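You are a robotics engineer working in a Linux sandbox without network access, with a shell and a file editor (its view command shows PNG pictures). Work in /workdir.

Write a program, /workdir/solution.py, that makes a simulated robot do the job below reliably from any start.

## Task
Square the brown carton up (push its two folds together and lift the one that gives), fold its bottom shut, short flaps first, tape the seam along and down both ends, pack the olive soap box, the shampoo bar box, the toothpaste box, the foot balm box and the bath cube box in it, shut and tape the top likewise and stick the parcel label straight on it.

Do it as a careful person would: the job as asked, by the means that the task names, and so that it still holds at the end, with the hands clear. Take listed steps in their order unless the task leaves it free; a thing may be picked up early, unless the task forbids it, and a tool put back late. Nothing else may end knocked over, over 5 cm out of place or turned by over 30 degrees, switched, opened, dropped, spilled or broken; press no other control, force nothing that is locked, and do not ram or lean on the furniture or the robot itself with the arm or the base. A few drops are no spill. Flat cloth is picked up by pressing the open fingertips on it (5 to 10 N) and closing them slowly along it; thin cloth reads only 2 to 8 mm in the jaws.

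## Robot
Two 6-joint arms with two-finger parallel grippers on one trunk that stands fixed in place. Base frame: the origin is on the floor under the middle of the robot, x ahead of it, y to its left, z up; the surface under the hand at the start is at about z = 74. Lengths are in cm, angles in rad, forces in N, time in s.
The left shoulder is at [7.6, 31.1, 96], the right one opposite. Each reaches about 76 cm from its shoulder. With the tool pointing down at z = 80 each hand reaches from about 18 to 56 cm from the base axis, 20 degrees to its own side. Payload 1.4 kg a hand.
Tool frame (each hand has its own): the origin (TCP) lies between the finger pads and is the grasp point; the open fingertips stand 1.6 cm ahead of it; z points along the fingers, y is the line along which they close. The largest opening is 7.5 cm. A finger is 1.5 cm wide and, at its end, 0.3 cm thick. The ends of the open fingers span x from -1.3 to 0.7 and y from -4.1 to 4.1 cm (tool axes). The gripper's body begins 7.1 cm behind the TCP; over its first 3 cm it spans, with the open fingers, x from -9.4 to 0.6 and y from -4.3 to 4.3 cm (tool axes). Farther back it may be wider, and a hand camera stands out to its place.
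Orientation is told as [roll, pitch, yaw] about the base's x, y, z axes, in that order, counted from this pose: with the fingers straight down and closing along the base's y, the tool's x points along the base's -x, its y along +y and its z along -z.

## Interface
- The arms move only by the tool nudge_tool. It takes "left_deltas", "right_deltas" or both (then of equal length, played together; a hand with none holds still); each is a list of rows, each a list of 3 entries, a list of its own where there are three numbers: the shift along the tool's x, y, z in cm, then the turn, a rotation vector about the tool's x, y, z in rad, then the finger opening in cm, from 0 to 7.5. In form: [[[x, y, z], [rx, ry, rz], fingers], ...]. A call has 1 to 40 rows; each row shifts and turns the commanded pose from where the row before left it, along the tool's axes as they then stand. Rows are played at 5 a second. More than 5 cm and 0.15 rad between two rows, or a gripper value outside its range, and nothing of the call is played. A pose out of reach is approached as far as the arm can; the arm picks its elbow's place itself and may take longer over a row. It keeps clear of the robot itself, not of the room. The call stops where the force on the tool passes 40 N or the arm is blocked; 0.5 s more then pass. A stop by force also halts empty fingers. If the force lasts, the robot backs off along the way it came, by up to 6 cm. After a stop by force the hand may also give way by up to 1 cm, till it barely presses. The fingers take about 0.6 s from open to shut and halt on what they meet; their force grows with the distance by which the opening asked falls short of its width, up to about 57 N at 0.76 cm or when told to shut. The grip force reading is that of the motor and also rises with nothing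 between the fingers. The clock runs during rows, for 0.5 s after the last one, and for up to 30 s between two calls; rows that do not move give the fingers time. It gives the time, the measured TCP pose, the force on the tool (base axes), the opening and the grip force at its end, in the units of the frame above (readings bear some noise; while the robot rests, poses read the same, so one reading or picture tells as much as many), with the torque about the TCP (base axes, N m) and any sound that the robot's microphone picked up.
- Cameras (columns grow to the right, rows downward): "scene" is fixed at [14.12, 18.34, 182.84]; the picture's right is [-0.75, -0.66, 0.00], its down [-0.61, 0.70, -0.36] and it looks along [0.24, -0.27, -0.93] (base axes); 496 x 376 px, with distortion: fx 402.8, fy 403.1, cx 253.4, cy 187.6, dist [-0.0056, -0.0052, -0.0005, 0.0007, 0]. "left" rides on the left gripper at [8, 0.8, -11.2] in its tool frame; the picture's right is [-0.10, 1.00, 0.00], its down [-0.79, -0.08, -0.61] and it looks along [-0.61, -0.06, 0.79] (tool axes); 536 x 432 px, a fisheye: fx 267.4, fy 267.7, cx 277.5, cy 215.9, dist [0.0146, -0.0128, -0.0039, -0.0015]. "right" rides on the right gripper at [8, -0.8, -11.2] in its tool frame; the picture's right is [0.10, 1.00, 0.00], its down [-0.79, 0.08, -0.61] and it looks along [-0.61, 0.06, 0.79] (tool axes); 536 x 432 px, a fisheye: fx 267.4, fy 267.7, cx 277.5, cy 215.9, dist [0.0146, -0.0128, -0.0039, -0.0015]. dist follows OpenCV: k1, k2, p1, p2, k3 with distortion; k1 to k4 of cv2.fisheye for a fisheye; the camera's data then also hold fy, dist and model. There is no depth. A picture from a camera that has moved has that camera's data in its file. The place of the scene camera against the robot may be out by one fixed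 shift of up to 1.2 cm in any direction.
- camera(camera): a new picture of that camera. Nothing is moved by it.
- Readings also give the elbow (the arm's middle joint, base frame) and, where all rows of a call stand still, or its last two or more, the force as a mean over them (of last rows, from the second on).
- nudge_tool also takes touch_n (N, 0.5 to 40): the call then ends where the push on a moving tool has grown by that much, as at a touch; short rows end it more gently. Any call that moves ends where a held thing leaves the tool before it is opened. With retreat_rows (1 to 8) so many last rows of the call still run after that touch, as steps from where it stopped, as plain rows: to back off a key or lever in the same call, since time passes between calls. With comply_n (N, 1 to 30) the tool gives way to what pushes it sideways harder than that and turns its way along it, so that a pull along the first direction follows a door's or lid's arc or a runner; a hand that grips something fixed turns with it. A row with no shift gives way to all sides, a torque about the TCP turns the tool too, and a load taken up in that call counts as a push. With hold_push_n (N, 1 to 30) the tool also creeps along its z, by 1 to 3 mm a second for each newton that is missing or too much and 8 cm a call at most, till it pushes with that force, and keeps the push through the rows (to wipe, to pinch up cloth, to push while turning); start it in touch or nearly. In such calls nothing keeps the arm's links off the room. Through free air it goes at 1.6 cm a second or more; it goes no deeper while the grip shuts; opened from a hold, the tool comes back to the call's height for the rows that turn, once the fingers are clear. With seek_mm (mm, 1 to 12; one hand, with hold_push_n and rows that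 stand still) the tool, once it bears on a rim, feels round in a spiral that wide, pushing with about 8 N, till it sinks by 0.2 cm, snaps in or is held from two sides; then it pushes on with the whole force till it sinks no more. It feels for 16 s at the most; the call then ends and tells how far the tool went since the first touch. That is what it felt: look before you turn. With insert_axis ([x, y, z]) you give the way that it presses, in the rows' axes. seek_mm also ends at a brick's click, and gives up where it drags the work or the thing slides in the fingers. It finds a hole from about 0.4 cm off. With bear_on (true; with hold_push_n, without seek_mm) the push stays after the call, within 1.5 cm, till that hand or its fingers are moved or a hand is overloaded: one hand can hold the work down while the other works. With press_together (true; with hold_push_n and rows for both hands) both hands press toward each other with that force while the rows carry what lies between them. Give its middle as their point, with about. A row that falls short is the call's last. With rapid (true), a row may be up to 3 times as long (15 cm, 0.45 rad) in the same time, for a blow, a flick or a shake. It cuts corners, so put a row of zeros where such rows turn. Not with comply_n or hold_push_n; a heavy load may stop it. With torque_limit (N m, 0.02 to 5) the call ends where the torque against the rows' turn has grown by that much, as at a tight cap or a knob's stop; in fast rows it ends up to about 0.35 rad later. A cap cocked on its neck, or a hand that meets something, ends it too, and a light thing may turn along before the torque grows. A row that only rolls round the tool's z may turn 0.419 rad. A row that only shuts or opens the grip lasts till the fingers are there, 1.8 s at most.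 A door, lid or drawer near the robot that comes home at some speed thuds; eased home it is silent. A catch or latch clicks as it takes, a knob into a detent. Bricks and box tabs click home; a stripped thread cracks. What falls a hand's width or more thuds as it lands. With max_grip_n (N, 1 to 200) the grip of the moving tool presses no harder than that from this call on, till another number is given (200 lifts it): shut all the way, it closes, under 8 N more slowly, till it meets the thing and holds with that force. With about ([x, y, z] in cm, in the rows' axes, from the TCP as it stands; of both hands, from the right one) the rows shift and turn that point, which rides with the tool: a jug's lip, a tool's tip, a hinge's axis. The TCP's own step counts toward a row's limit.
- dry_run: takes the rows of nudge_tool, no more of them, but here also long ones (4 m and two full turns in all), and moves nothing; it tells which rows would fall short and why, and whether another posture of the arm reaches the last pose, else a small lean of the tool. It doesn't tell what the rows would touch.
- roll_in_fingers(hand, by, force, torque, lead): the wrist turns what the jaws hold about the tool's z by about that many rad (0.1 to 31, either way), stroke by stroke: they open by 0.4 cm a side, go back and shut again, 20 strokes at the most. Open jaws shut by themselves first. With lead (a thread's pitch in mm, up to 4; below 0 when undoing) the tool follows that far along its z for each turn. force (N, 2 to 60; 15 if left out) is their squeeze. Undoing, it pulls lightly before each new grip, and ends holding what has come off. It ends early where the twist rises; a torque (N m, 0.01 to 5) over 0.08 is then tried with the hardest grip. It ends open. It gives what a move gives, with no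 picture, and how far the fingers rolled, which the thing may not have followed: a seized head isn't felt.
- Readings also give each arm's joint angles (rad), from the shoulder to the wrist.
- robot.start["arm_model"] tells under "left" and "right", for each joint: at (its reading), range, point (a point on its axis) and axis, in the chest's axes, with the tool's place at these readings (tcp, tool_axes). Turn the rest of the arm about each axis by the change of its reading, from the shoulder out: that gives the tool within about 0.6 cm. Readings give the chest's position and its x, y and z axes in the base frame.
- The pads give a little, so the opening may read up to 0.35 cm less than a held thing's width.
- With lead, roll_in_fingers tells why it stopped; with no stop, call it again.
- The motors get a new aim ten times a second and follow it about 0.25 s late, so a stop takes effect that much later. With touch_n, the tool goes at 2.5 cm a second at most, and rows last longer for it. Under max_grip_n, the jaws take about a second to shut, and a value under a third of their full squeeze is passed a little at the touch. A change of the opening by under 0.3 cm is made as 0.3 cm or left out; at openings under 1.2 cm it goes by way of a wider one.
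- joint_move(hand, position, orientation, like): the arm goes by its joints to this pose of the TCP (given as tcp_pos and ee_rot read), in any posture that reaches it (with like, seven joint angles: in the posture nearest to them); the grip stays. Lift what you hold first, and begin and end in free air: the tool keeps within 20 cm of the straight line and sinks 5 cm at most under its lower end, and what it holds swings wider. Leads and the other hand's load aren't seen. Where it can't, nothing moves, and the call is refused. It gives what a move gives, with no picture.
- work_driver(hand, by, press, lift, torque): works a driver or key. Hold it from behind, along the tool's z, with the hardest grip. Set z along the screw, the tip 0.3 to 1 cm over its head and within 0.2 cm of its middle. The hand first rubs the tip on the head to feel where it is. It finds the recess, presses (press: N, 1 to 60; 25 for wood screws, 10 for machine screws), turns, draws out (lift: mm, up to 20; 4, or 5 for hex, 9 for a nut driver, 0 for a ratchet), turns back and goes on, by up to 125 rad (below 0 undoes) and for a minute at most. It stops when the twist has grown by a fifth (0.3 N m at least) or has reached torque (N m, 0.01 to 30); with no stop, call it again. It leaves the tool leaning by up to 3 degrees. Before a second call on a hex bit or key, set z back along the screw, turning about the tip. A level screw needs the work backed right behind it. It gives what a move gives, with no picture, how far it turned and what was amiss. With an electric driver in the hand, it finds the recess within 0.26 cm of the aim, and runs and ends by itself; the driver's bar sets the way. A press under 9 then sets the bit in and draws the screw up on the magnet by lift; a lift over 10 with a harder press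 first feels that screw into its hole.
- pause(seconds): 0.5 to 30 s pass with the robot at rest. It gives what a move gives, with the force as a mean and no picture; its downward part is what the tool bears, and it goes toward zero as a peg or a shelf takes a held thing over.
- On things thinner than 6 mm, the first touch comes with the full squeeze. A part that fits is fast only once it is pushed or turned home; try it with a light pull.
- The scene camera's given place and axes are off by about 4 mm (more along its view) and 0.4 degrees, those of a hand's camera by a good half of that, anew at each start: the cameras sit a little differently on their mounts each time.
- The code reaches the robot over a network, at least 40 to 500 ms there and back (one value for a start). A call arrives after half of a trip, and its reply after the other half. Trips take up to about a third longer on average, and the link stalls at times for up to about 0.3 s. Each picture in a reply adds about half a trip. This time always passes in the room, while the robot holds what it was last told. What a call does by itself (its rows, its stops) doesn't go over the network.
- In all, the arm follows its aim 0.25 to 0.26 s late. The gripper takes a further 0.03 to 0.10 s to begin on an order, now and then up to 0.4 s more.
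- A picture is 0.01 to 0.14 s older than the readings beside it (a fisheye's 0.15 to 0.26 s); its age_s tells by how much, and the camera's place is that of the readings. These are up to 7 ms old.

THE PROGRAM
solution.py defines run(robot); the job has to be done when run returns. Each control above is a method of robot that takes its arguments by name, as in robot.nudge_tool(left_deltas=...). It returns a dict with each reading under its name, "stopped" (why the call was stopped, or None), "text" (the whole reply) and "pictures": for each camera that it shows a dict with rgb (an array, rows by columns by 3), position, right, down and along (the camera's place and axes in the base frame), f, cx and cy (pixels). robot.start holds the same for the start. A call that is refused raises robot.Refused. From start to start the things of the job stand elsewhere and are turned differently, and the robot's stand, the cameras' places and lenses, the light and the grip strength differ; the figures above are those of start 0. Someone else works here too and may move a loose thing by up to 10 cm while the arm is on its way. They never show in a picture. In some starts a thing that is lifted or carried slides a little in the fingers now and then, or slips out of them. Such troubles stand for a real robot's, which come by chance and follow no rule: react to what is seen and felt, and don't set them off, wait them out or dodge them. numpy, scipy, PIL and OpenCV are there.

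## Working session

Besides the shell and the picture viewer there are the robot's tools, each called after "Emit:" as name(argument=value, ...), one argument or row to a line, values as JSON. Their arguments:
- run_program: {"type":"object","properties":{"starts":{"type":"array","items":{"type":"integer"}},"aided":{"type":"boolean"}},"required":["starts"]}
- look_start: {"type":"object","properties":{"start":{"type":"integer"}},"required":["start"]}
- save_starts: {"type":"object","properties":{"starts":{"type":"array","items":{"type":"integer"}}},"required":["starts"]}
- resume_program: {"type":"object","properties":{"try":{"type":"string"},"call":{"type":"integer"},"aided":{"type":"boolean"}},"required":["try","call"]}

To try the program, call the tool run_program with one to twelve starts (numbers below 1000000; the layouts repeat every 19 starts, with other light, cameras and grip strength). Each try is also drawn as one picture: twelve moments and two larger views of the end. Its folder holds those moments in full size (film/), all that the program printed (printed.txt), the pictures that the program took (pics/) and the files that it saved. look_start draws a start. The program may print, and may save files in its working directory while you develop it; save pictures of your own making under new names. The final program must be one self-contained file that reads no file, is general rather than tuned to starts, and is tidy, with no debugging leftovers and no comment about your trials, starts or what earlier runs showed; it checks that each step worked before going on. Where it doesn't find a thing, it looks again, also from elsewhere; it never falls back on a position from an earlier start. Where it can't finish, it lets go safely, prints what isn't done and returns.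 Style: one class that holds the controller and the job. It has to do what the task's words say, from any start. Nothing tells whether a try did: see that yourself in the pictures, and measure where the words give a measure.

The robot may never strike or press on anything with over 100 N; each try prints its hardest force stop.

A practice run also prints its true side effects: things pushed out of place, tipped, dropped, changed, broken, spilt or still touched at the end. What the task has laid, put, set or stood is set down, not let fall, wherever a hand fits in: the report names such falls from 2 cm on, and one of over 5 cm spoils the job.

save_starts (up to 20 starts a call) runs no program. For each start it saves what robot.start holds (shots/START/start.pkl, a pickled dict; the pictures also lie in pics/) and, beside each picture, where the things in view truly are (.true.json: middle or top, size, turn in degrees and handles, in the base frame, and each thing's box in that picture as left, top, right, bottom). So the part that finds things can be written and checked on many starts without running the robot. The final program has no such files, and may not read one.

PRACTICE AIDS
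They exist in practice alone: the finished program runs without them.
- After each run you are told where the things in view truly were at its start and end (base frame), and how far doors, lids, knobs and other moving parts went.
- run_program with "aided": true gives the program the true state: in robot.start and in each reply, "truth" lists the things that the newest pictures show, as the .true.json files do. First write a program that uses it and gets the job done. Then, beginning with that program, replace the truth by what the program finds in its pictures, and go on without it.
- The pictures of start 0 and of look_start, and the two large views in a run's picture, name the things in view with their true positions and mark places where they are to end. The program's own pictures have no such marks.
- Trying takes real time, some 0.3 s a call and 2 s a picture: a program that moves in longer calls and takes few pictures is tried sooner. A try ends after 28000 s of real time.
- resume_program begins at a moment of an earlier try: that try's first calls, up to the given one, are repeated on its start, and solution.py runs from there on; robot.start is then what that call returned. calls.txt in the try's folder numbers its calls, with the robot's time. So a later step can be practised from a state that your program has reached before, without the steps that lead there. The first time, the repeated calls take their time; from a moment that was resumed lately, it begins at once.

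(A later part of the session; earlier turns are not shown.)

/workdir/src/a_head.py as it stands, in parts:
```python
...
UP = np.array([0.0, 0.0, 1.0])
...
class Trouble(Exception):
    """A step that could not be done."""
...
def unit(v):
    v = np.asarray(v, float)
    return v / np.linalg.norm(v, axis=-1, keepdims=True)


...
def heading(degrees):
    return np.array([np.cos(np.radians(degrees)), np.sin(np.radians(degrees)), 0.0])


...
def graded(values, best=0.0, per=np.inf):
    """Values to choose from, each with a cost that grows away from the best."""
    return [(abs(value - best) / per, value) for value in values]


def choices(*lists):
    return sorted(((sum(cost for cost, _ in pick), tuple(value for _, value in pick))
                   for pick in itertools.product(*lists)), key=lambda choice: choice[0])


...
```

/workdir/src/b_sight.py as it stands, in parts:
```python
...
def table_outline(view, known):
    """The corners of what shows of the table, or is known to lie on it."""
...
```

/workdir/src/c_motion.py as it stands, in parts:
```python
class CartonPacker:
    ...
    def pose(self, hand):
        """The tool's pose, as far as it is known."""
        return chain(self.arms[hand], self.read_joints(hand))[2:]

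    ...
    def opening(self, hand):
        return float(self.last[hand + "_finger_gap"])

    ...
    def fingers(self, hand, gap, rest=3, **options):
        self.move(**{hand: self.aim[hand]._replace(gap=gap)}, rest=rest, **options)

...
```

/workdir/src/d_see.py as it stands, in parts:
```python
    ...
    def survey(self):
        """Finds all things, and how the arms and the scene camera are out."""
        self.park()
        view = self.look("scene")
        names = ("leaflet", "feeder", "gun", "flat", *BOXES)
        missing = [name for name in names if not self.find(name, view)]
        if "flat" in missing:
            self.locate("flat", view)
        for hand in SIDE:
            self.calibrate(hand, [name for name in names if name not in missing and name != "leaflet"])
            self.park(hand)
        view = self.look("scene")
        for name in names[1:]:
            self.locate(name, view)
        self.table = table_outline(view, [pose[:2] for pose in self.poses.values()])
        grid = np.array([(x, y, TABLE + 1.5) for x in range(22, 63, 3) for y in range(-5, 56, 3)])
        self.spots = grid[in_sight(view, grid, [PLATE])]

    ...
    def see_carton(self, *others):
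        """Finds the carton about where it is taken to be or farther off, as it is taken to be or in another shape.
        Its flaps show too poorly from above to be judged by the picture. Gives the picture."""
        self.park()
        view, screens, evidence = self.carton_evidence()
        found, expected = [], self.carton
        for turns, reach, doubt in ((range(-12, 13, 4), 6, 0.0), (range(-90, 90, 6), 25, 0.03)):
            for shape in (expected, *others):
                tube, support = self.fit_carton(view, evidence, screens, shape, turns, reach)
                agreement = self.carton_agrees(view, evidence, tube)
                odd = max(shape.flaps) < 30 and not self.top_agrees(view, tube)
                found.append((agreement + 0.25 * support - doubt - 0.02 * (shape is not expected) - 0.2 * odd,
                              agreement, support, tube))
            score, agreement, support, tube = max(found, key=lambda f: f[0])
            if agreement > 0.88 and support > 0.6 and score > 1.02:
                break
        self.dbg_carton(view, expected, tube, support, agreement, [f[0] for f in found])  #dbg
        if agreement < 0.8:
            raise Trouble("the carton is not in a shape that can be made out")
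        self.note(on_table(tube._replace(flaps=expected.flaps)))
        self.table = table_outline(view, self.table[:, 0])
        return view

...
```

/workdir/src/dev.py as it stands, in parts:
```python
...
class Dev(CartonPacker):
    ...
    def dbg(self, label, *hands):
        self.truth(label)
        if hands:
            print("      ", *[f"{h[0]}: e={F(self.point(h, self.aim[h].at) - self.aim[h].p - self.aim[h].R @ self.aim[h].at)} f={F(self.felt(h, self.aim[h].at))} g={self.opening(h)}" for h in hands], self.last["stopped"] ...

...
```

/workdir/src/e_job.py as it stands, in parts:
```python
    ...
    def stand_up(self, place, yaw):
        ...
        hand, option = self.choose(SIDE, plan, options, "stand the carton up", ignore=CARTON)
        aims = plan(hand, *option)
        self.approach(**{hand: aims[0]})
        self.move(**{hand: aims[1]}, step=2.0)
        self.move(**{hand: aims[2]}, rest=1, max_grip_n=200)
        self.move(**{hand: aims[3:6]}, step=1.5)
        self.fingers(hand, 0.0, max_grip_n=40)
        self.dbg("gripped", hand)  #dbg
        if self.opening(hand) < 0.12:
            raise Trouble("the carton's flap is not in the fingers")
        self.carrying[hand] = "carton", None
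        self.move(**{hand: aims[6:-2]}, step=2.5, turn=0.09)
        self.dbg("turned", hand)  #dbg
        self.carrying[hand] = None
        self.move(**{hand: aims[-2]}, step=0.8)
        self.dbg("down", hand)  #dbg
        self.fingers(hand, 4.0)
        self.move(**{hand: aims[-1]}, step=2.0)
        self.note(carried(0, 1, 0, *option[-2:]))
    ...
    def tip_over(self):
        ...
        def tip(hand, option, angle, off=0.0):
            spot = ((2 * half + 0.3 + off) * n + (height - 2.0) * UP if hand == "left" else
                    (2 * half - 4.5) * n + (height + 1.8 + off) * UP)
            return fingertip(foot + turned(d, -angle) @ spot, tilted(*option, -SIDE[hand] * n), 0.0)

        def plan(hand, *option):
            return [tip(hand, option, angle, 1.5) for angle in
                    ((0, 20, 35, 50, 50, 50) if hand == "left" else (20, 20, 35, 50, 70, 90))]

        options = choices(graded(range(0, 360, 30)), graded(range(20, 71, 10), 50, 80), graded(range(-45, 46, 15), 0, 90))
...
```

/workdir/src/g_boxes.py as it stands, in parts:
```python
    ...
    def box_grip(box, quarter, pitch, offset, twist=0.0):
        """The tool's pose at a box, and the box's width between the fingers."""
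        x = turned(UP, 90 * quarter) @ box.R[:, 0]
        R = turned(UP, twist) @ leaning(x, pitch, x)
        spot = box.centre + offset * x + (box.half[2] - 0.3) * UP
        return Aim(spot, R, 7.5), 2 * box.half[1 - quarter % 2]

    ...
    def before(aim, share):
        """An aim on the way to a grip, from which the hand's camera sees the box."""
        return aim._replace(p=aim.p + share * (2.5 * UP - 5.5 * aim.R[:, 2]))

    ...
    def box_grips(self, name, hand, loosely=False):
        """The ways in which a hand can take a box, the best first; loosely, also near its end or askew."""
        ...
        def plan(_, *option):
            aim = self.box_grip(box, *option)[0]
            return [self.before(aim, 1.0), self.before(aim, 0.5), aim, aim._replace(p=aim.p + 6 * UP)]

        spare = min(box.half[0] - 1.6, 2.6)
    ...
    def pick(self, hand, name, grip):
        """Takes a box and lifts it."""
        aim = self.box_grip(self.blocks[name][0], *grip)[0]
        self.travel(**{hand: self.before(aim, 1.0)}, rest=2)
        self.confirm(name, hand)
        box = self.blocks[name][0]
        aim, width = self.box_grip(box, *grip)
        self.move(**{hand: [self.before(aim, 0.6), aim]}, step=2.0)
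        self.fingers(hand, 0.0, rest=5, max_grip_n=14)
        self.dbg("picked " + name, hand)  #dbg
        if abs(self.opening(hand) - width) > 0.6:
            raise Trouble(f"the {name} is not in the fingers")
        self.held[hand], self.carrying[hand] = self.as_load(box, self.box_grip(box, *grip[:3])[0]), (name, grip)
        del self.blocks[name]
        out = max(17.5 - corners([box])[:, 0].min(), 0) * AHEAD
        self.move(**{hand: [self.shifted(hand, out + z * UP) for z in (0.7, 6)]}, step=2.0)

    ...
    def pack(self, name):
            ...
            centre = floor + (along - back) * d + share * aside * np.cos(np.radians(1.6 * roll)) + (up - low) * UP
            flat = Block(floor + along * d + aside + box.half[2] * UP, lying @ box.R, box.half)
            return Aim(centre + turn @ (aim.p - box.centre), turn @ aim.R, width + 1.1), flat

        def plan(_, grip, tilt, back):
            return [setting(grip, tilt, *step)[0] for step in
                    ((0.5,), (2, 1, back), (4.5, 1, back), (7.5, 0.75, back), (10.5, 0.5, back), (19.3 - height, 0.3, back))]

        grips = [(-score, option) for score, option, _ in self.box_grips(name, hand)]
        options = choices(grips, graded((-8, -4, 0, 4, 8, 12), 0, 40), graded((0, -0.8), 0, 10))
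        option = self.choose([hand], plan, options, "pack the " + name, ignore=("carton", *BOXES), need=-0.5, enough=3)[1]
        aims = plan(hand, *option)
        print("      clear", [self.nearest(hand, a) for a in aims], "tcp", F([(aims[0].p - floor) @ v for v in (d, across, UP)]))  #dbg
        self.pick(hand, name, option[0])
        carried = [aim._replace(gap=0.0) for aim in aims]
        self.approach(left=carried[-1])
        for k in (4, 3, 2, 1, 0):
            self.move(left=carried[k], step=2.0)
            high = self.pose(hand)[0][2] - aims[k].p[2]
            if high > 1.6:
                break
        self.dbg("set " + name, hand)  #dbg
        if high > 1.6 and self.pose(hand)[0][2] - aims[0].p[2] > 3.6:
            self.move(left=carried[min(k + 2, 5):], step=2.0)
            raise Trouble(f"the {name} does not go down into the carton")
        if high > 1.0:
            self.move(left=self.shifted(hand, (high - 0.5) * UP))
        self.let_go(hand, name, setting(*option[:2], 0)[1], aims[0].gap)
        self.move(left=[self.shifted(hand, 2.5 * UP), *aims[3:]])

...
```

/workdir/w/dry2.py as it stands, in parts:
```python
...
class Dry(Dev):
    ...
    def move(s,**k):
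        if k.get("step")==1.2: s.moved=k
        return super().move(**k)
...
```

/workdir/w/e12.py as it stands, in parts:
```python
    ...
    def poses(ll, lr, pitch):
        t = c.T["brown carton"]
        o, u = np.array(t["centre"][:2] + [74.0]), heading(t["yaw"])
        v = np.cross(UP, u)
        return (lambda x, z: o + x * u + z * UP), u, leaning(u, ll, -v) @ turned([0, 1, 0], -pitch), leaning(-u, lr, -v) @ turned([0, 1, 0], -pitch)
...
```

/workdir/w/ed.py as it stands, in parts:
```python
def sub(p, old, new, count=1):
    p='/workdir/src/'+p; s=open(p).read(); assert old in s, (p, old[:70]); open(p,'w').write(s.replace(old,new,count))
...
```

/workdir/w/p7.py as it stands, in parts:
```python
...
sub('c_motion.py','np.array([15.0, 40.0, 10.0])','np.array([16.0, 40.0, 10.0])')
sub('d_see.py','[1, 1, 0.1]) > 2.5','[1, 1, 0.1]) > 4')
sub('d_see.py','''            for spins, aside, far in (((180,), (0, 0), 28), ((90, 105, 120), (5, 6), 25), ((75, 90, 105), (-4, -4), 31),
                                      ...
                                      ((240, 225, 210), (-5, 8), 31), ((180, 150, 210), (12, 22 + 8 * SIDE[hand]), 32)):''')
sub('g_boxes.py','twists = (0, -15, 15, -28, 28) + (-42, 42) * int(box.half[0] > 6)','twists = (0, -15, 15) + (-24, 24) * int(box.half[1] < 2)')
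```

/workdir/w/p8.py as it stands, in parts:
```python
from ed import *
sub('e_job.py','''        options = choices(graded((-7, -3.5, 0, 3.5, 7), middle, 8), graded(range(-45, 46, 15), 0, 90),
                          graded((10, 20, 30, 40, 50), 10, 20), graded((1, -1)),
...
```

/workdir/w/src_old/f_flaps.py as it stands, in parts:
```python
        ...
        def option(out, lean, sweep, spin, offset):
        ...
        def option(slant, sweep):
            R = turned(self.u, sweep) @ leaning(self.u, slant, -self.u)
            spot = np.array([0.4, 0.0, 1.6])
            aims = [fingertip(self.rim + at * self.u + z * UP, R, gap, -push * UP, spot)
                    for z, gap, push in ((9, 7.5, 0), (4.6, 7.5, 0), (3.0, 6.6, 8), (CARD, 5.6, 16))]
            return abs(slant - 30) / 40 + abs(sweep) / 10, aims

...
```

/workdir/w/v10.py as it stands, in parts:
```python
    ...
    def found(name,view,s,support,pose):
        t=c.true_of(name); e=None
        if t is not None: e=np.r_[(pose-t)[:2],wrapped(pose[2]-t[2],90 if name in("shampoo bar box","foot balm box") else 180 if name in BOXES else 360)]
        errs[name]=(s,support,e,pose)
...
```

```bash
cd /workdir; cat src/f_flaps.py
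```

```text
    # ---------------------------------------------------------------- shutting and taping

    def at_flap(self, k, posture, bent, push=0.0, off=0.0, along=0.0, outward=0.0):
        """The aim that has the shut fingertips on the outside of a flap that is bent in so far."""
        spin, lean, sweep = posture
        crease, out = side_of(self.carton, k)
        flap = flap_of(self.carton, k, bent).R
        lean = min(lean, np.interp(bent, [10, 90], [80, 25]) if k % 2 else 171 - bent)
        R = tilted(spin, lean, sweep * np.interp(bent, [60, 130], [1, 0.3]), -out)
        radius = np.interp(bent, [30, 90], [6.7, 5.7]) if k % 2 else 6.3
        edge = TIP + np.array([0.75, 0.3, 0.0]) * np.clip(-5 * flap[:, 0] @ R, -1, 1)
        spot = crease + radius * flap[:, 2] + (0.2 + off) * flap[:, 0] + along * self.seam()[1]
        return fingertip(spot, R, 0.0, outward * flap[:, 2] - push * flap[:, 0], edge)

    def on_flap(self, hand, k):
        """Where the fingertips are about a flap's crease (angle, distance), and how they push across and along it."""
        crease, out = side_of(self.carton, k)
        off, force = self.point(hand, self.aim[hand].at) - crease, self.felt(hand, self.aim[hand].at)
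        bent = np.degrees(np.arctan2(-off @ out, off[2]))
        flap = flap_of(self.carton, k, bent).R
        return bent, off @ flap[:, 2], -force @ flap[:, 0], force @ flap[:, 2]

    def folding(self, angles):
        """Flaps that go through these angles, for each side its own, as obstacles that give way to the fingertips."""
        ways = [[flap_of(self.carton, k, bent) for bent in way] for k, way in angles.items()]
        return [Block(np.array([[flap.centre - 2.0 * flap.R[:, 0]] for flap in way]),
                      np.array([flap.R for flap in way]), way[0].half) for way in ways]

    def shut_short_flaps(self, **last):
        """Pushes the short flaps in and creases them, each hand to its last angle."""
        tube, sides = self.carton, self.ends(self.carton)

        def way(hand, count):
            return np.minimum(np.linspace(0, max(last.values()), count), last[hand])

        def plan(hand, *posture):
            return [self.at_flap(sides[hand], posture, 0, 0, 3.0),
                    *(self.at_flap(sides[hand], posture, bent, 4.5) for bent in way(hand, 6))]

        self.blocks["short flaps"] = self.folding({sides[hand]: [0, *way(hand, 6)] for hand in SIDE})
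        try:
            chosen = self.choose_pair(plan, FLAP_POSTURES, "fold the short flaps", ("carton", "walls", *BOXES),
                                      need=1.0, enough=2.0, count=20)
        finally:
            self.note(tube)

        def both(steps):
            return {hand: [self.at_flap(sides[hand], chosen[hand], *step) for step in steps(hand)] for hand in SIDE}

        self.approach(**both(lambda hand: [(0, 0, 3.0)]))
        self.move(**both(lambda hand: [(bent, min(4.5, bent / 5)) for bent in way(hand, 12)]), step=1.3)
        self.dbg("pushed", *SIDE)  #dbg
        for hand in SIDE:
            bent, far = self.on_flap(hand, sides[hand])[:2]
            if bent < last[hand] - 25 or not 3.5 < far < 8.5:
                raise Trouble("a short flap does not go in")
        self.wait(10)
        self.move(**both(lambda hand: [(last[hand] - back, 0, off) for back, off in
                                       ((12, 0), (30, 0), (45, 0), (58, 0), (60, 2))]), step=2.0)
        flaps = {sides[hand]: 0.75 * (last[hand] - 25) for hand in SIDE}
        self.note(tube._replace(flaps=tuple(flaps.get(k, 0) for k in range(4))))

    def pin_short_flap(self):
        """Presses the right short flap onto the boxes, hard enough to hold the carton still. Gives the way back."""
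        top, d, across = self.seam()

        def plan(_, *posture):
            return [fingertip(top + along * d - 2.3 * across + z * UP, tilted(*posture, d), 0.0, -push * UP)
                    for along, z, push in ((-13, 6, 0), (-8.6, 4, 0), (-8.6, 0, 8), (-8.6, -1.2, 22))]

        self.blocks["long flaps"] += [flap_of(self.carton, self.ends(self.carton, 1)["left"], bent) for bent in (25, 50, 70, 90)]
        options = choices(graded(range(0, 360, 15)), graded(range(-20, 21, 10), 10, 100), graded(range(-20, 21, 10), 0, 50))
        aims = plan("right", *self.choose(["right"], plan, options, "hold the short flap down",
                                          ignore=("carton", "walls", "short flaps", *BOXES), enough=1.5)[1])
        self.approach(right=aims[0])
        self.move(right=aims[1:], step=1.5)
        self.dbg("pinned", "right")  #dbg
        if not -4.0 < self.point("right")[2] - top[2] < 0.2:
            raise Trouble("the short flap is not under the fingertips")
        return aims[1::-1]

    def slipperiness(self, hand, k, along, posture):
        """How readily the fingertips slide on a long flap that they push, for the way the arm gives."""
        aim, flap = self.at_flap(k, posture, 15, 0, 0, along), flap_of(self.carton, k, 15).R
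        levers = joint_torques(self.arms[hand], self.solved(hand, [aim])[0][0], aim.p + aim.R @ aim.at, flap[:, [2, 0]])
        give = levers.T @ (levers / STIFFNESS[:, None])
        steadiness = np.linalg.eigvalsh(np.linalg.pinv(give) + 1.25 * np.array([[0, 1], [1, 0]]))[0]
        return max(1.8 - steadiness, 0) + 5 * abs(give[0, 1])

    def fold_down(self, hands, alongs):
        """Pushes these hands' long flaps down and holds them, in steps from wherever the fingertips have got to.
        Gives the hands' ways back."""
        sides = self.ends(self.carton, 1)
        steps = [(0, 0, 3.0), (0, 0, 0), *((bent, 8.5, 0) for bent in (18, 36, 54, 72)), (90, 16, 0)]

        def aims(hand, option, *part):
            return [self.at_flap(sides[hand], option[1], *step[:3], option[0], *step[3:]) for step in part]

        def plan(hand, *option):
            return aims(hand, option, *steps)

        self.blocks["long flaps"] = self.folding({sides[hand]: [step[0] for step in steps] for hand in hands})
        postures = choices(graded(range(0, 360, 20)), graded(range(40, 81, 10)), graded(range(-60, 61, 15), 0, 150))
        options = {hand: sorted((cost + self.slipperiness(hand, sides[hand], *option), option)
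                                for cost, option in choices(alongs, postures)) for hand in hands}
        rules = dict(ignore=("carton", "walls", "short flaps", *BOXES), enough=2.0)
        try:
            if len(hands) == 2:
                chosen = self.choose_pair(plan, options, "fold the long flaps", need=1.0, count=30, **rules)
            else:
                chosen = dict([self.choose(hands, plan, options[hands[0]], "fold a long flap", **rules)])
        finally:
            self.note(self.carton)
        print("      slip", [F(self.slipperiness(h, sides[h], *o), 2) for h, o in chosen.items()])  #dbg
        (self.approach if len(hands) == 2 else self.travel)(**{hand: plan(hand, *chosen[hand])[0] for hand in hands})
        self.move(**{hand: aims(hand, chosen[hand], steps[1]) for hand in hands}, step=1.5)
        for _ in range(16):
            state = {hand: self.on_flap(hand, sides[hand]) for hand in hands}
            print("      flap", self.robot.n, *[F(s) for s in state.values()], self.truth(quiet=True) and self.flap_angles())  #dbg
            least = min(bent for bent, *_ in state.values())
            if least > 74 or not all(3.0 < far < 8.8 for _, far, *_ in state.values()):
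                break
            self.move(**{hand: aims(hand, chosen[hand], (least + 12, np.clip(push, 1, 11), 0, np.clip(outward, -2, 2)))
                         for hand, (_, _, push, outward) in state.items()}, step=1.5)
        ways = {hand: aims(hand, chosen[hand], (max(least - 8, 0), 2, 0), (max(least - 30, 0), 0, 0), (max(least - 40, 0), 0, 2))
                for hand in hands}
        if least > 74:
            self.move(**{hand: aims(hand, chosen[hand], (90, 10, 0), steps[-1]) for hand in hands}, step=1.5)
            self.dbg("pushed", *hands)  #dbg
        state = {sides[hand]: self.on_flap(hand, sides[hand]) for hand in hands}
        down = [k for k, (bent, far, *_) in state.items() if 76 < bent < 108 and 3.0 < far < 8.8]
        if down:
            self.note(self.carton._replace(flaps=tuple(bent if k % 2 and k not in down else 90
                                                       for k, bent in enumerate(self.carton.flaps))))
        if len(down) < len(hands):
            self.move(**ways, step=1.5)
            raise Trouble("a long flap does not go down")
        return ways

    def let_flaps_up(self):
        """Takes the long flaps that were held down to have sprung back."""
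        self.note(self.carton._replace(flaps=tuple(min(bent, 50) if k % 2 else bent
                                                   for k, bent in enumerate(self.carton.flaps))))

    def shut_long_flaps(self):
        """Pushes the long flaps in. One that is part way in goes first and holds the carton for the other; so does
        the far one where a short flap stands up and has to be held down for it."""
        tube, sides = self.carton, self.ends(self.carton, 1)
        first = max(SIDE, key=lambda hand: tube.flaps[sides[hand]])
        beside = graded((-5, -3.5, -2), -5, 5)
        if tube.flaps[sides[first]] > 30:
            ways = self.fold_down([first], beside)
            ways.update(self.fold_down([OTHER[first]], beside))
        elif tube.shut:
            away = self.pin_short_flap()
            ways = self.fold_down(["left"], beside[:2])
            self.move(right=away, step=2.5)
            ways.update(self.fold_down(["right"], beside))
        else:
            ways = self.fold_down(list(SIDE), graded((0,)))
        self.wait(2)
        self.move(**ways, step=2.0)
        self.let_flaps_up()

    def seam(self):
        """The middle of the shut carton's top, the way along the seam toward the left, and the way across it."""
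        d = self.carton.R[:, 0] * np.sign(self.carton.R[1, 0])
        return self.carton.centre + (HINGE[1] + CARD / 2) * UP, d, np.cross(d, UP)

    def hold_seam(self):
        """Presses both long flaps down with the left hand's two fingers."""
        top, d, _ = self.seam()

        def plan(hand, slant):
            return [fingertip(top + 7.5 * d + z * UP, leaning(-d, slant, d), gap, -push * UP, np.array([0.4, 0.0, 1.6]))
                    for z, gap, push in ((9, 7.5, 0), (4.5, 7.5, 0), (2.8, 6.6, 8), (0.1, 5.6, 16))]

        option = self.choose(["left"], plan, choices(graded(range(0, 51, 10), 30, 40)), "hold the flaps down",
                             ignore=CARTON)[1]
        aims = plan("left", *option)
        self.approach(left=aims[0], ignore=("carton",))
        self.move(left=aims[1:], step=1.2, rest=2)
        if abs(self.point("left", aims[-1].at)[2] - top[2]) > 1.4:
            raise Trouble("the long flaps are not flat under the fingers")
        self.note(self.carton._replace(flaps=(90, 90, 90, 90)))

    def roller(self, along, height, lean, forward=0.0, down=0.0, aside=0.0):
        """The aim that has the gun's roller there at the seam, its handle leaning forward, with that push."""
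        top, d, across = self.seam()
        R = turned(d, 3.5) @ turned(across, -lean) @ np.column_stack([-UP, -d, -across])
        spot = top + along * d + height * UP + (aside + self.roller_offset) * across
        return self.gun_aim(spot - R @ GUN_ROLLER, R)._replace(push=forward * d - down * UP)

    def roll(self, *steps, step=1.5):
        """Takes the roller through these steps. Gives where it is then read: along the seam and over the top."""
        self.move(right=[self.roller(*s) for s in steps], step=step, turn=0.08)
        self.dbg_roller(steps[-1])  #dbg
        top, d, _ = self.seam()
        off = self.point("right", self.aim["right"].at) - top
        return off @ d, off[2]

    def roll_along(self, steps):
        """Takes the roller along the top, step by step, and back a little where no tape is heard to come off.
        Gives its height at the end."""
        k, silent, spare = 0, 0, 2
        while k < len(steps):
            z = self.roll(steps[k])[1]
            if abs(z - steps[k][1]) > 1.5:
                raise Trouble("the roller does not stay on the carton's top")
            k, silent = k + 1, 0 if "rip" in self.last["text"] else silent + 1
            if silent == 3 and spare:
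                k, silent, spare = max(k - 4, 0), -2, spare - 1
        return z

    def side_hold(self):
        """Aims for the left hand to press on the carton's top from the side, out of the gun's way."""
        top, d, across = self.seam()

        def plan(hand, along, spin, lean, sweep):
            R = tilted(spin, lean, sweep, -across)
            return [fingertip(top + along * d + 6.3 * across + z * UP, R, 0.0, -push * UP)
                    for z, push in ((3, 0), (0, 16))]

        later = self.solved("right", [self.roller(*s) for s in ((-2, 1.2, -5), (4, 1.2, 20), (10, 1.2, 42),
                                                                (13, -6, 50), (19, -6, 35))])[0]
        options = choices(graded((-3, 0, 3), 0, 20), graded(range(0, 360, 45)), graded(range(0, 46, 15), 30, 100),
                          graded(range(-45, 46, 15), 0, 100))
        found = self.ranked("left", plan, options, (*CARTON, "arm"), count=60)
        if not found:
            raise Trouble("there is no way to hold the carton for the tape")
        return max(found, key=lambda f: f[0] + min(2.5, self.arms_apart(
            "right", later, self.solved("left", f[2])[0][1], None, 0.0).min()))[2]

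    def tape(self):
        """Lays one strip up the right end, along the seam and down the left end, and pulls it off there."""
        d = self.seam()[1]
        end, leg = LONG + CARD + 1.2, 7.0
        self.roller_offset = 0.0
        steady = self.side_hold()
        self.travel(right=self.roller(-end - 3.5, 4, 8))
        self.hold_seam()
        self.dbg("hold", "left")  #dbg
        self.roll((-8, 4, -5), step=2.5)
        _, level = self.roll((-8, 3.5, -5, 0, 0, -5.5), (-8, 1.2, -5, 0, 3, -5.5))
        if not -0.2 < level < 2.6:
            raise Trouble("the roller does not find the carton's top")
        self.roll((-8, level + 2, -5, 0, 0, -5.5), (-end - 3.5, level + 2, 6), (-end - 3.5, level - leg, -5), step=2.0)
        wall, _ = self.roll((-end, level - leg, -5), (-end, level - leg, -5, 4.5))
        if abs(wall + end) > 2.5:
            raise Trouble("the roller does not find the carton's end")
        _, z = self.roll((wall, level - leg, -5, 7), (wall, level - 3.3, -5, 7, -1))
        self.roll((wall, 2 * level - 5.3 - z, -5, 6.5, -1))
        wall = max(wall, self.roll((wall, level - 2, -5, 0.8))[0] + 0.25)
        for over in (0.7, 1.4, 2.1):
            along, z = self.roll((wall, level + over, -5, 0.5, -0.5), (wall + 1.9 + over / 2, level + over, -5, 0, -0.5))
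            if along > wall + 1.6 and self.roll((along, level, -5, 0.5, 2), (along, level, -5, 0.8, 9))[1] > level - 1.2:
                break
            self.roll((wall - 1, level - 2, -5))
        else:
            raise Trouble("the roller does not get onto the carton")
        self.roll_along([(along, level, -5, 1.2, 11) for along in wall + np.linspace(3.5, 9.5, 5)])
        self.move(left=self.shifted("left", 3 * UP + 1 * d))
        self.travel(left=steady[0]._replace(gap=0.0))
        self.move(left=steady[1], step=1.2)
        self.dbg("steady", "left")  #dbg
        far = wall + 2 * end
        leans, presses = (-1, 4, 10, 17, 25, 33, 42, 50), (11, 11, 11, 10.5, 10, 9.5, 9, 7.5)
        level = self.roll_along([(along, level, lean, 1.2, press)
                                 for along, lean, press in zip(np.linspace(wall + 11, far - 4, 8), leans, presses)])
        for along in np.arange(far - 2.4, far + 3.5, 0.8):
            wall, z = self.roll((along, level, 50, 1, 7))
            if z < level - 1.2:
                break
        else:
            raise Trouble("the roller does not get off the carton")
        self.roll((wall, z, 50), (wall, level - 2.6, 50))
        wall, _ = self.roll((wall - 1.5, level - 2.6, 50, -3, 0.8))
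        self.roll((wall, level - 2.4, 50, -5, 0.8), (wall, level - leg - 0.6, 50, -5, 1))
        self.roll((wall, level - leg, 50), (wall + 1.5, level - leg, 40))
        for out in (3, 5, 7, 9, 11):
            self.roll((wall + out, level - leg + 0.3 * out, 30))
            if "snap" in self.last["text"]:
                break
        self.move(left=steady[0])

    def taped(self):
        """Whether tape shows along the whole seam and down both ends."""
        above = self.see_carton(*part_shut(self.carton))
        top, d, across = self.seam()

        def shows(view, stations):
            points = np.array(stations)[:, None] + np.linspace(-2, 2, 9)[:, None] * across
            tan = sampled(view.tint @ unit(TINTS["tape"]), project(view, points))
            print("      tape", F((tan > 0.62).sum(1), 0), F(np.sort(tan, 1)[:, -4], 2))  #dbg
            return bool(np.all((tan > 0.62).sum(1) >= 4))

        if not shows(above, [top + along * d for along in range(-10, 11, 2)]):
            return False
        for hand, side in SIDE.items():
            edge = top + side * (LONG + CARD) * d
            if any(self.look_at(hand, edge - 4 * UP, far, face=side * d) for far in (24, 20, 28)):
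                if not shows(self.look(hand), [edge - down * UP for down in (1.5, 2.5, 3.5)]):
                    return False
            self.park(hand)
        return True
```

```bash
cd /workdir; cp -r src /tmp/src_080; cat > /tmp/p.py <<'EOF'
from ed import *
sub("g_boxes.py", """        grips = [(-score, option) for score, option, _ in self.box_grips(name, hand)]
        options = choices(grips, graded((-8""", """        grips = [(-score, option) for score, option, _ in self.box_grips(name, hand) if min(along, option[2]) < 0]
        options = choices(grips, graded((-8""")
sub("g_boxes.py", "aims[0].p[2] > 3.6:", "aims[0].p[2] > 2.4 + 0.3 * self.tries:")
sub("g_boxes.py", """            aim = self.box_grip(box, *option)[0]
            return [self.before(aim, 1.0), self.before(aim, 0.5), aim, aim._replace(p=aim.p + 6 * UP)]
""", """            aim, past = (self.box_grip(box, *option[:3], times * option[3])[0] for times in (1, 2))
            return [self.before(aim, 1.0), self.before(aim, 0.5), past, aim, aim._replace(p=aim.p + 6 * UP)]
""")
sub("g_boxes.py", """        self.dbg("picked " + name, hand)  #dbg
""", """        if grip[3] and self.opening(hand) > width + 0.2:
            self.move(**{hand: self.box_grip(box, *grip[:3], 2 * grip[3])[0]._replace(gap=0.0)}, rest=1)
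            self.fingers(hand, 7.5)
            self.move(**{hand: aim}, rest=1)
            self.fingers(hand, 0.0, rest=5)
        self.dbg("picked " + name, hand)  #dbg
""")
sub("g_boxes.py", '''"""Takes a box and lifts it."""''', '''"""Takes a box and lifts it. One that stays askew in the fingers is first turned straight on the table."""''')
sub("d_see.py", """        self.table = table_outline(view, [pose[:2] for pose in self.poses.values()])
""", """        gun = np.array([*self.poses["gun"][:2], 0.0])
        beside = [gun + 9 * unit(gun - self.carton.centre * [1, 1, 0]) + 14 * heading(way) for way in range(0, 360, 30)]
        self.table = table_outline(view, [pose[:2] for pose in (*self.poses.values(), *beside)])
""")
sub("d_see.py", """                found.append((agreement + 0.25 * support - doubt - 0.02 * (shape is not expected) - 0.2 * odd,
                              agreement, support, tube))
""", """                unlikely = 0.02 * (shape is not expected) + 0.12 * (shape.R[:2, 2] @ expected.R[:2, 2] < -0.5)
                found.append((agreement + 0.25 * support - doubt - unlikely - 0.2 * odd, agreement, support, tube))
""")
sub("e_job.py", """        if self.opening(hand) < 0.12:
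            raise Trouble("the carton's flap is not in the fingers")
""", """        if self.opening(hand) < 0.12:
            raise Trouble("the carton's flap is not in the fingers")
""")
sub("e_job.py", """            return [tip(hand, option, angle, 1.5) for angle in
                    ((0, 20, 35, 50, 50, 50) if hand == "left" else (20, 20, 35, 50, 70, 90))]
""", """            return [tip(hand, option, angle, 1.5) for angle in
                    ((0, 20, 35, 50, 50, 50) if hand == "left" else (20, 20, 35, 50, 70, 90))]
""")
EOF
cd w; PYTHONPATH=.:$PYTHONPATH python3 /tmp/p.py; cd ..; awk '/== turn/,/== p1/' runs/080_start229/log.txt | cut -c1-260 | head -40; cat w/dry3.py; cat w/lg.sh
```

```text
"""dry3.py 077_223:p2,077_226:p2 'stage;stage' [-v] : plans from a real state"""
from dry2 import *
from off import _print
def state(a):
    run,name=a.split(':'); run=run.replace('_','_start'); N=int(run.split('start')[1])%19
    n,name,st,last=pickle.load(open(f'/workdir/runs/{run}/state_{name}.pkl','rb'))
    r=Perfect(N); c=Dry.__new__(Dry); c.robot=Counting(r,n); c.robot.truth=None; r.c=c; c.last=last; c.__dict__.update(revive(st)); c.acts=[]
    c.view=developed(r.start['pictures']['scene'],balls_at({})); return c
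if __name__=="__main__":
  for a in sys.argv[1].split(','):
    t0=time.time(); c=state(a)
    try:
        for st in sys.argv[2].split(";"): eval("c."+st)
        res="ok"
    except Trouble as e: res="TROUBLE "+st+" "+str(e)+" | "+" < ".join(f.name for f in traceback.extract_tb(e.__traceback__)[::-1][:4])
    _print(a,res,*c.acts,f"cpu={time.time()-t0:.0f}",flush=True)
#!/bin/bash
# lg.sh RUN_START FROM TO : log lines between two call numbers
f=/workdir/runs/${1%_*}_start${1#*_}/log.txt
awk -v a=$2 -v b=$3 '{ if (match($0,/(T|R|L |\[|call |TROUBLE [a-z0-9]+ )[0-9]+[] hs]/)) { s=substr($0,RSTART,RLENGTH); gsub(/TROUBLE [a-z0-9]+ /,"",s); gsub(/[^0-9]/,"",s); if ($0 !~ /choose|pair|clear|slip|lead|foot_top|tilt /) n=s+0 } if (n>=a && n<=b) print }' $f | grep -v "find.*s\]\|cpu\|MOVED\[" | cut -c1-${4:-200}
```

```bash
cd /workdir; awk '/== turn/,/== p1/' runs/080_start236/log.txt | cut -c1-240 | head -50; cat src/dev.py | head -130
```

```text
# ---------------------------------------------------------------- development only
import base64, pickle, traceback, zlib


def F(v, n=1):
    return "(" + " ".join(f"{x:.{n}f}" for x in np.ravel(v)) + ")"


plain = lambda o: (type(o).__name__, [plain(x) for x in o]) if hasattr(o, "_fields") else ("dict", {k: plain(v) for k, v in o.items()}) if isinstance(o, dict) else (type(o).__name__, [plain(x) for x in o]) if isinstance(o, (list, tuple)) else ("raw", o)
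_print = print
def print(*a):
    with open("log.txt", "a") as f:
        _print(*a, file=f)


class Counting:
    def __init__(self, robot, n):
        self.robot, self.n, self.start, self.Refused = robot, n, robot.start, robot.Refused
        self.truth = robot.start.get("truth")

    def __getattr__(self, name):
        def call(**k):
            r = getattr(self.robot, name)(**k)
            self.n += 1
            new = r.get("truth")
            old = {t["name"]: t for t in self.truth or [] if "centre" in t}
            for t in new or []:
                if t["name"] in old and "carton " not in t["name"] and np.linalg.norm(np.subtract(t["centre"], old[t["name"]]["centre"])) > 1.5:
                    near = min(np.linalg.norm(np.subtract(r[h + "_tcp_pos"], t["centre"])) for h in SIDE) if "left_tcp_pos" in r else 99
                    grip = min(r.get(h + "_finger_gap", 7.5) if np.linalg.norm(np.subtract(r.get(h + "_tcp_pos", 0), t["centre"])) < 9 else 7.5 for h in SIDE)
                    if "carton" not in t["name"] and grip > 5.9 or near > 25:
                        print(f"   ** MOVED[{self.n}] {t['name']} {old[t['name']]['centre']} {old[t['name']]['yaw']} -> {t['centre']} {t['yaw']} hand {near:.0f}")
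            self.truth = new
            return r
        return call


class Dev(CartonPacker):
    T = None
    fake = None

    def play(self, rows, options):
        qs = {h: inverse_kinematics(AS_READ[h], *(np.array([pose[k] for _, pose in rows[h]]) for k in (0, 1)))[0] if h in rows
              else inverse_kinematics(AS_READ[h], *self.sent[h])[0] for h in SIDE}
        qa = {h: self.solved(h, [a for a, _ in rows[h]])[0] if h in rows else self.joints(h) for h in SIDE}
        apart = [self.arms_apart("left", q["left"], q["right"]).min() + 1.5 for q in (qs, qa)]
        if min(apart) < 1.5:
            print("   !! arms apart (cmd, aim)", F(apart))
        for h in rows:
            cen, rad = arm_balls(self.arms[h], qa[h], self.tool_balls(h, rows[h][0][0].gap))
            near = [(round(min((block_distance(b, cen) - rad).min() for b in bl), 1), nm) for nm, bl in self.blocks.items() if bl and nm in ("leaflet", "feeder", "robot") or bl and nm == "gun" and not any("gun" in f.name for f in traceback.extract_stack()) or bl and nm in BOXES and nm not in self.packed and h == "right"]
            if min(near)[0] < 0.5 and "pinch" not in str(options):
                self.warn(f"{h} {min(near)[0]} {min(near)[1]} in " + "<".join(f.name for f in traceback.extract_stack()[-3:-6:-1]))
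        stopped = super().play(rows, options)
        if stopped:
            print(f"   ## STOP[{self.robot.n}]", self.last["stopped"], "in", "<".join(f.name for f in traceback.extract_stack()[-3:-6:-1]))
        return stopped

    def warn(self, text):
        print("   !! near", text)

    def say(self, hand, label="", at=TIP):
        p, R = self.pose(hand)
        a = self.aim[hand]
        print(f"[{self.robot.n}] {label} {hand[0]} at={F(p + R @ at)} e={F(p + R @ at - a.p - a.R @ at)} f={F(self.felt(hand, at))} g={self.opening(hand)} {self.last['stopped'] or ''}")

    def truth(self, label="", cam=None, quiet=False):
        if cam:
            self.robot.camera(camera=cam)
        if self.robot.truth is None:
            return {}
        T = {t["name"].replace("brown carton ", ""): t for t in self.robot.truth}
        self.T = dict(self.T or {}, **T)
        W = {"".join(w[0] for w in k.split()): t["now"] for k, t in T.items() if "now" in t}
        wall = W.get("lw", W.get("rw", 180 - W.get("bw", 180)))
        s = f"wall={wall:.0f} " + " ".join(f"{k}={a:.0f}" for k, a in sorted(W.items()) if k[-1] == "f" and abs(a) > 0.6)
        c, i = T.get("brown carton"), T.get("inside")
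        if not quiet:
            print(f"  T{self.robot.n}", label, s, (c["centre"], c["yaw"], c["tilt"]) if c else "", ("in", i["top"], i["yaw"]) if i and not c else "")
        return T

    def dbg(self, label, *hands):
        self.truth(label)
        if hands:
            print("      ", *[f"{h[0]}: e={F(self.point(h, self.aim[h].at) - self.aim[h].p - self.aim[h].R @ self.aim[h].at)} f={F(self.felt(h, self.aim[h].at))} g={self.opening(h)}" for h in hands], self.last["stopped"] or "")

    def dbg_tips(self, what, fold, u):
        self.truth(what)
        print("      ", *[f"{h[0]}: {F([(self.point(h) - fold[h]) @ u, self.point(h)[2] - TABLE], 2)} f={F([self.felt(h) @ u, self.felt(h)[2]])}" for h in SIDE])

    def dbg_roller(self, step):
        top, d, n = self.seam()
        at = self.aim["right"].at; p = self.point("right", at) - top; f = self.felt("right", at)
        c = (self.truth(quiet=True).get("brown carton") or {})
        print(f"  R{self.robot.n}", F(step), "->", F([p @ d, p @ n, p[2]]), "f", F([f @ d, f @ n, f[2]]), c.get("centre", ""), c.get("yaw", ""), self.last["stopped"] or "", *re.findall("heard.*", self.last["text"]))

    def dbg_pictures(self):
        self.robot.camera(camera="left")
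        T = self.truth("", "scene", True)
        g = T.get("blue tape gun") or {}
        if "handles" in g:
            top, d, n = self.seam()
            v = unit(np.array(g["centre"]) - g["handles"][0]); R = frame(-n - (-n @ v) * v, v) @ turned(UP, -9.9)
            p = np.array(g["centre"]) + R @ GUN_ROLLER - top
            print("       TRUE roller", F([p @ d, p @ n, p[2]]), g["tilt"], g["yaw"])

    def true_carton(self, E):
        T = self.truth("see", None, True)
        if not T:
            return None
        f = T.get("brown carton")
        if f is None:
            f = dict(T["inside"]) if "inside" in T else None
        ref = self.T["brown carton"] if f is None else f
        R = turned(UP, wrapped(ref["yaw"] - bearing(E.R[:, 0]), 180)) @ E.R
        W = {k: t["now"] for k, t in T.items() if "now" in t}
        shear = W.get("left wall", W.get("right wall", 180 - W.get("back wall", 180 - E.shear)))
        if E.shut: shear = 90.0
        tube = E._replace(R=R, shear=shear)
        for name, ks in (("brown carton", (1, 3)), ("back wall", (1, 3)), ("left wall", (0, 2)), ("right wall", (0, 2))):
            if name in T:
                P = panels(tube)
                off = min((np.array(T[name]["centre"]) - P[k].centre for k in ks), key=np.linalg.norm)
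                tube = tube._replace(centre=tube.centre + off)
                break
        flaps = list(E.flaps)
        for name, t in T.items():
            if name.endswith("flap") and (np.array(t["pivot"]) - tube.centre) @ tube.R[:, 2] > 0:
                flaps[int(np.argmin([np.linalg.norm(side_of(tube, k)[0] - t["pivot"]) for k in range(4)]))] = t["now"]
```

```bash
cd /workdir; sed -n 130,242p src/dev.py; grep -n "==\|TROUBLE" runs/080_start229/log.txt | cut -c1-220 | head -30
```

```text
                flaps[int(np.argmin([np.linalg.norm(side_of(tube, k)[0] - t["pivot"]) for k in range(4)]))] = t["now"]
        return on_table(tube._replace(flaps=tuple(flaps)))

    def look(self, camera):
        view = super().look(camera)
        with open("looks.pkl", "ab") as f:
            pickle.dump(plain((self.robot.n, camera, view._replace(tint=None, light=None), {h: self.read_joints(h) for h in SIDE}, self.arms, None, self.robot.truth, self.blocks, self.poses, self.held)), f)
        return view

    def true_of(self, name):
        T = {t["name"].replace("brown carton ", ""): t for t in self.robot.truth or []}
        t = T.get({"gun": "blue tape gun", "feeder": "parcel label", "label": "parcel label", "flat": "brown carton"}.get(name, name))
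        if t:
            return np.array([*(np.array(t["centre"]) + 8 * heading(t["yaw"]) * (name == "flat"))[:2], t["yaw"] + 90 * (name in ("feeder", "label"))])

    def off(self, name, pose):
        t = self.true_of(name)
        if t is None:
            return "at " + F(pose)
        e = np.array(pose) - t
        return "err " + F([*e[:2], wrapped(e[2], 90 if name in ("shampoo bar box", "foot balm box") else 180 if name in (*BOXES, "label") else 360)])

    def dbg_found(self, name, view, score, support, pose):
        print(f"   find[{self.robot.n}{'h' if view.lens[3] else 's'}] {name[:7]} {self.__dict__.pop('score', 0):.2f}/{support:.2f}/{score} {F(pose, 0)} {self.off(name, pose)}")

    def dbg_thing(self, name, pose):
        print(f"   laid[{self.robot.n}] {name[:7]} {F(pose, 0)} {self.off(name, pose)}")

    def flap_angles(self):
        T = self.truth(quiet=True)
        c = T.get("brown carton", {})
        return " ".join(f"{''.join(w[0] for w in k.split())}={t['now']:.0f}" for k, t in T.items() if k.endswith("flap") and abs(t["now"]) > 0.6 and ("top" in k) == bool(self.carton.shut)) + f" {c.get('centre', '')}"

    def dbg_carton(self, view, E, t, support, agree, scores):
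        true = None
        try:
            true = self.true_carton(t)
            err = f"err {F((t.centre - true.centre)[:2])} yaw {wrapped(bearing(t.R[:, 0]) - bearing(true.R[:, 0]), 180):.1f} sh {t.shear - true.shear:.1f} {self.flap_angles()}"
        except Exception as e:
            err = repr(e)
        print(f"   SEE[{self.robot.n}] {F(t.centre)} yaw {bearing(t.R[:, 0]):.0f} sh {t.shear:.0f} fl {F(t.flaps, 0)} agree {agree:.2f} sup {support:.2f} {F(scores, 2)} | {err} | exp {F((E.centre - t.centre)[:2])} {wrapped(bearing(E.R[:, 0]) - bearing(t.R[:, 0]), 180):.0f} {E.shear - t.shear:.0f}")
        with open("cartons.pkl", "ab") as f:
            pickle.dump(plain((self.robot.n, view._replace(tint=None, light=None), E, t, true, self.blocks)), f)

    def dbg_label(self, what):
        top, d, n = self.seam()
        self.robot.camera(camera="scene" if what in ("over", "pressed", "left") else "right")
        t = [t for t in self.robot.truth or [] if t["name"] == "parcel label"]
        print("     L", self.robot.n, what, [(F([(x["centre"] - top) @ v for v in (d, n, UP)]), round(wrapped(x["yaw"] + 90 - bearing(d), 180)), x["tilt"], x["foot_top_z"]) for x in t], self.opening("right"), F(self.felt("right")), self.last["stopped"] or "", *re.findall("heard.*", self.last["text"]))

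    def dbg_trouble(self, e):
        print("!! TROUBLE", self.stage, self.robot.n, e, "|", self.last["stopped"], "|", " < ".join(f.name for f in traceback.extract_tb(e.__traceback__)[::-1][:4]))
        _print("trouble", self.stage, self.robot.n, e)

    def dbg_packed(self):
        self.truth("packed", "left"); self.true_boxes()

    def nearest(self, hand, aim, names=("walls", "short flaps", "long flaps")):
        tool = self.tool_balls(hand, aim.gap)
        cen, rad = arm_balls(self.arms[hand], self.solved(hand, [aim])[0][0], tool)
        d, nm, k, i = min(((block_distance(b, cen) - rad).min(), nm, k, (block_distance(b, cen) - rad).argmin()) for nm in names for k, b in enumerate(self.blocks[nm]))
        return f"{d:.1f} {nm[0]}{k} {F(tool[i - 13][:3], 0) if i >= 13 else i}"

    def true_boxes(self):
        top, d, n = self.seam()
        for t in self.robot.truth or []:
            p = np.array(t.get("centre", [999, 0, 0])) - top
            if t["name"] in BOXES and np.linalg.norm(p[:2]) < 14:
                print("       ", t["name"][:8], F([p @ d, p @ n, t["centre"][2] - TABLE]), "yaw", round(wrapped(t["yaw"] - bearing(d), 180)), "tilt", t["tilt"], t["foot_top_z"])

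    def mark(self, name):
        state = {k: v for k, v in self.__dict__.items() if k not in ("robot", "last")}
        with open(f"state_{name}.pkl", "wb") as f:
            pickle.dump((self.robot.n, name, plain(state), {k: v for k, v in self.last.items() if k not in ("pictures", "truth")}), f)
        print(f"== {name} call {self.robot.n} t={self.last['time_s']:.0f}")


def revive(x):
    kind, v = x
    if kind == "raw":
        return v
    if kind == "dict":
        return {k: revive(w) for k, w in v.items()}
    items = [revive(w) for w in v]
    return items if kind == "list" else tuple(items) if kind == "tuple" else globals()[kind](*items)


def make(robot, cls):
    if STATE:
        n, name, state, last = pickle.loads(zlib.decompress(base64.b64decode(STATE)))
        c = cls.__new__(cls)
        c.robot, c.last = Counting(robot, n), last
        c.__dict__.update(revive(state))
        return c, name
    return cls(Counting(robot, 0)), None


NAMES = "survey room open fold1 tape1 turn p1 p2 p3 p4 p5 fold2 tape2 gun label".split()


def stages(robot, last="label"):
    c, stage = make(robot, Dev)
    import time
    for name, (_, step) in list(zip(NAMES, c.steps()))[NAMES.index(stage) + 1 if stage else 0:NAMES.index(last) + 1]:
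        c.stage = name
        try:
            if not c.attempt(step):
                _print("gave up", name); return c
        except Exception:
            print(traceback.format_exc()); _print("crash", name, c.robot.n); return c
        c.mark(name); print("   cpu", round(time.process_time()))
    _print("done")
    return c
42:== survey call 49 t=107
77:== room call 106 t=227
114:== open call 145 t=326
146:== fold1 call 179 t=415
152:!! TROUBLE tape1 186 the gun has slipped out of the fingers | stopped in row 5 (right hand): the held thing left the tool; the commanded pose is now the measured one | play < play < move < take_gun
238:== tape1 call 278 t=608
251:!! TROUBLE turn 287 a move fell short: right hand out of reach, approached as far as the arm can: row 1 (row 1: the arm would meet the robot's body; short by 0.9 cm and 0.0 rad) | None | play < play < move < tip_over
253:!! TROUBLE turn 291 a move fell short: right hand out of reach, approached as far as the arm can: row 1 (row 1: the arm would meet the robot's body; short by 1.4 cm and 0.0 rad) | None | play < play < move < back_off
255:!! TROUBLE turn 295 a move fell short: right hand out of reach, approached as far as the arm can: row 1 (row 1: the arm would meet the robot's body; short by 1.4 cm and 0.0 rad) | None | play < play < move < back_off
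257:!! TROUBLE turn 298 a move fell short: right hand out of reach, approached as far as the arm can: row 1 (row 1: the arm would meet the robot's body; short by 1.4 cm and 0.0 rad) | None | play < play < move < back_off
259:!! TROUBLE turn 301 a move fell short: right hand out of reach, approached as far as the arm can: row 1 (row 1: the arm would meet the robot's body; short by 1.4 cm and 0.0 rad) | None | play < play < move < back_off
```

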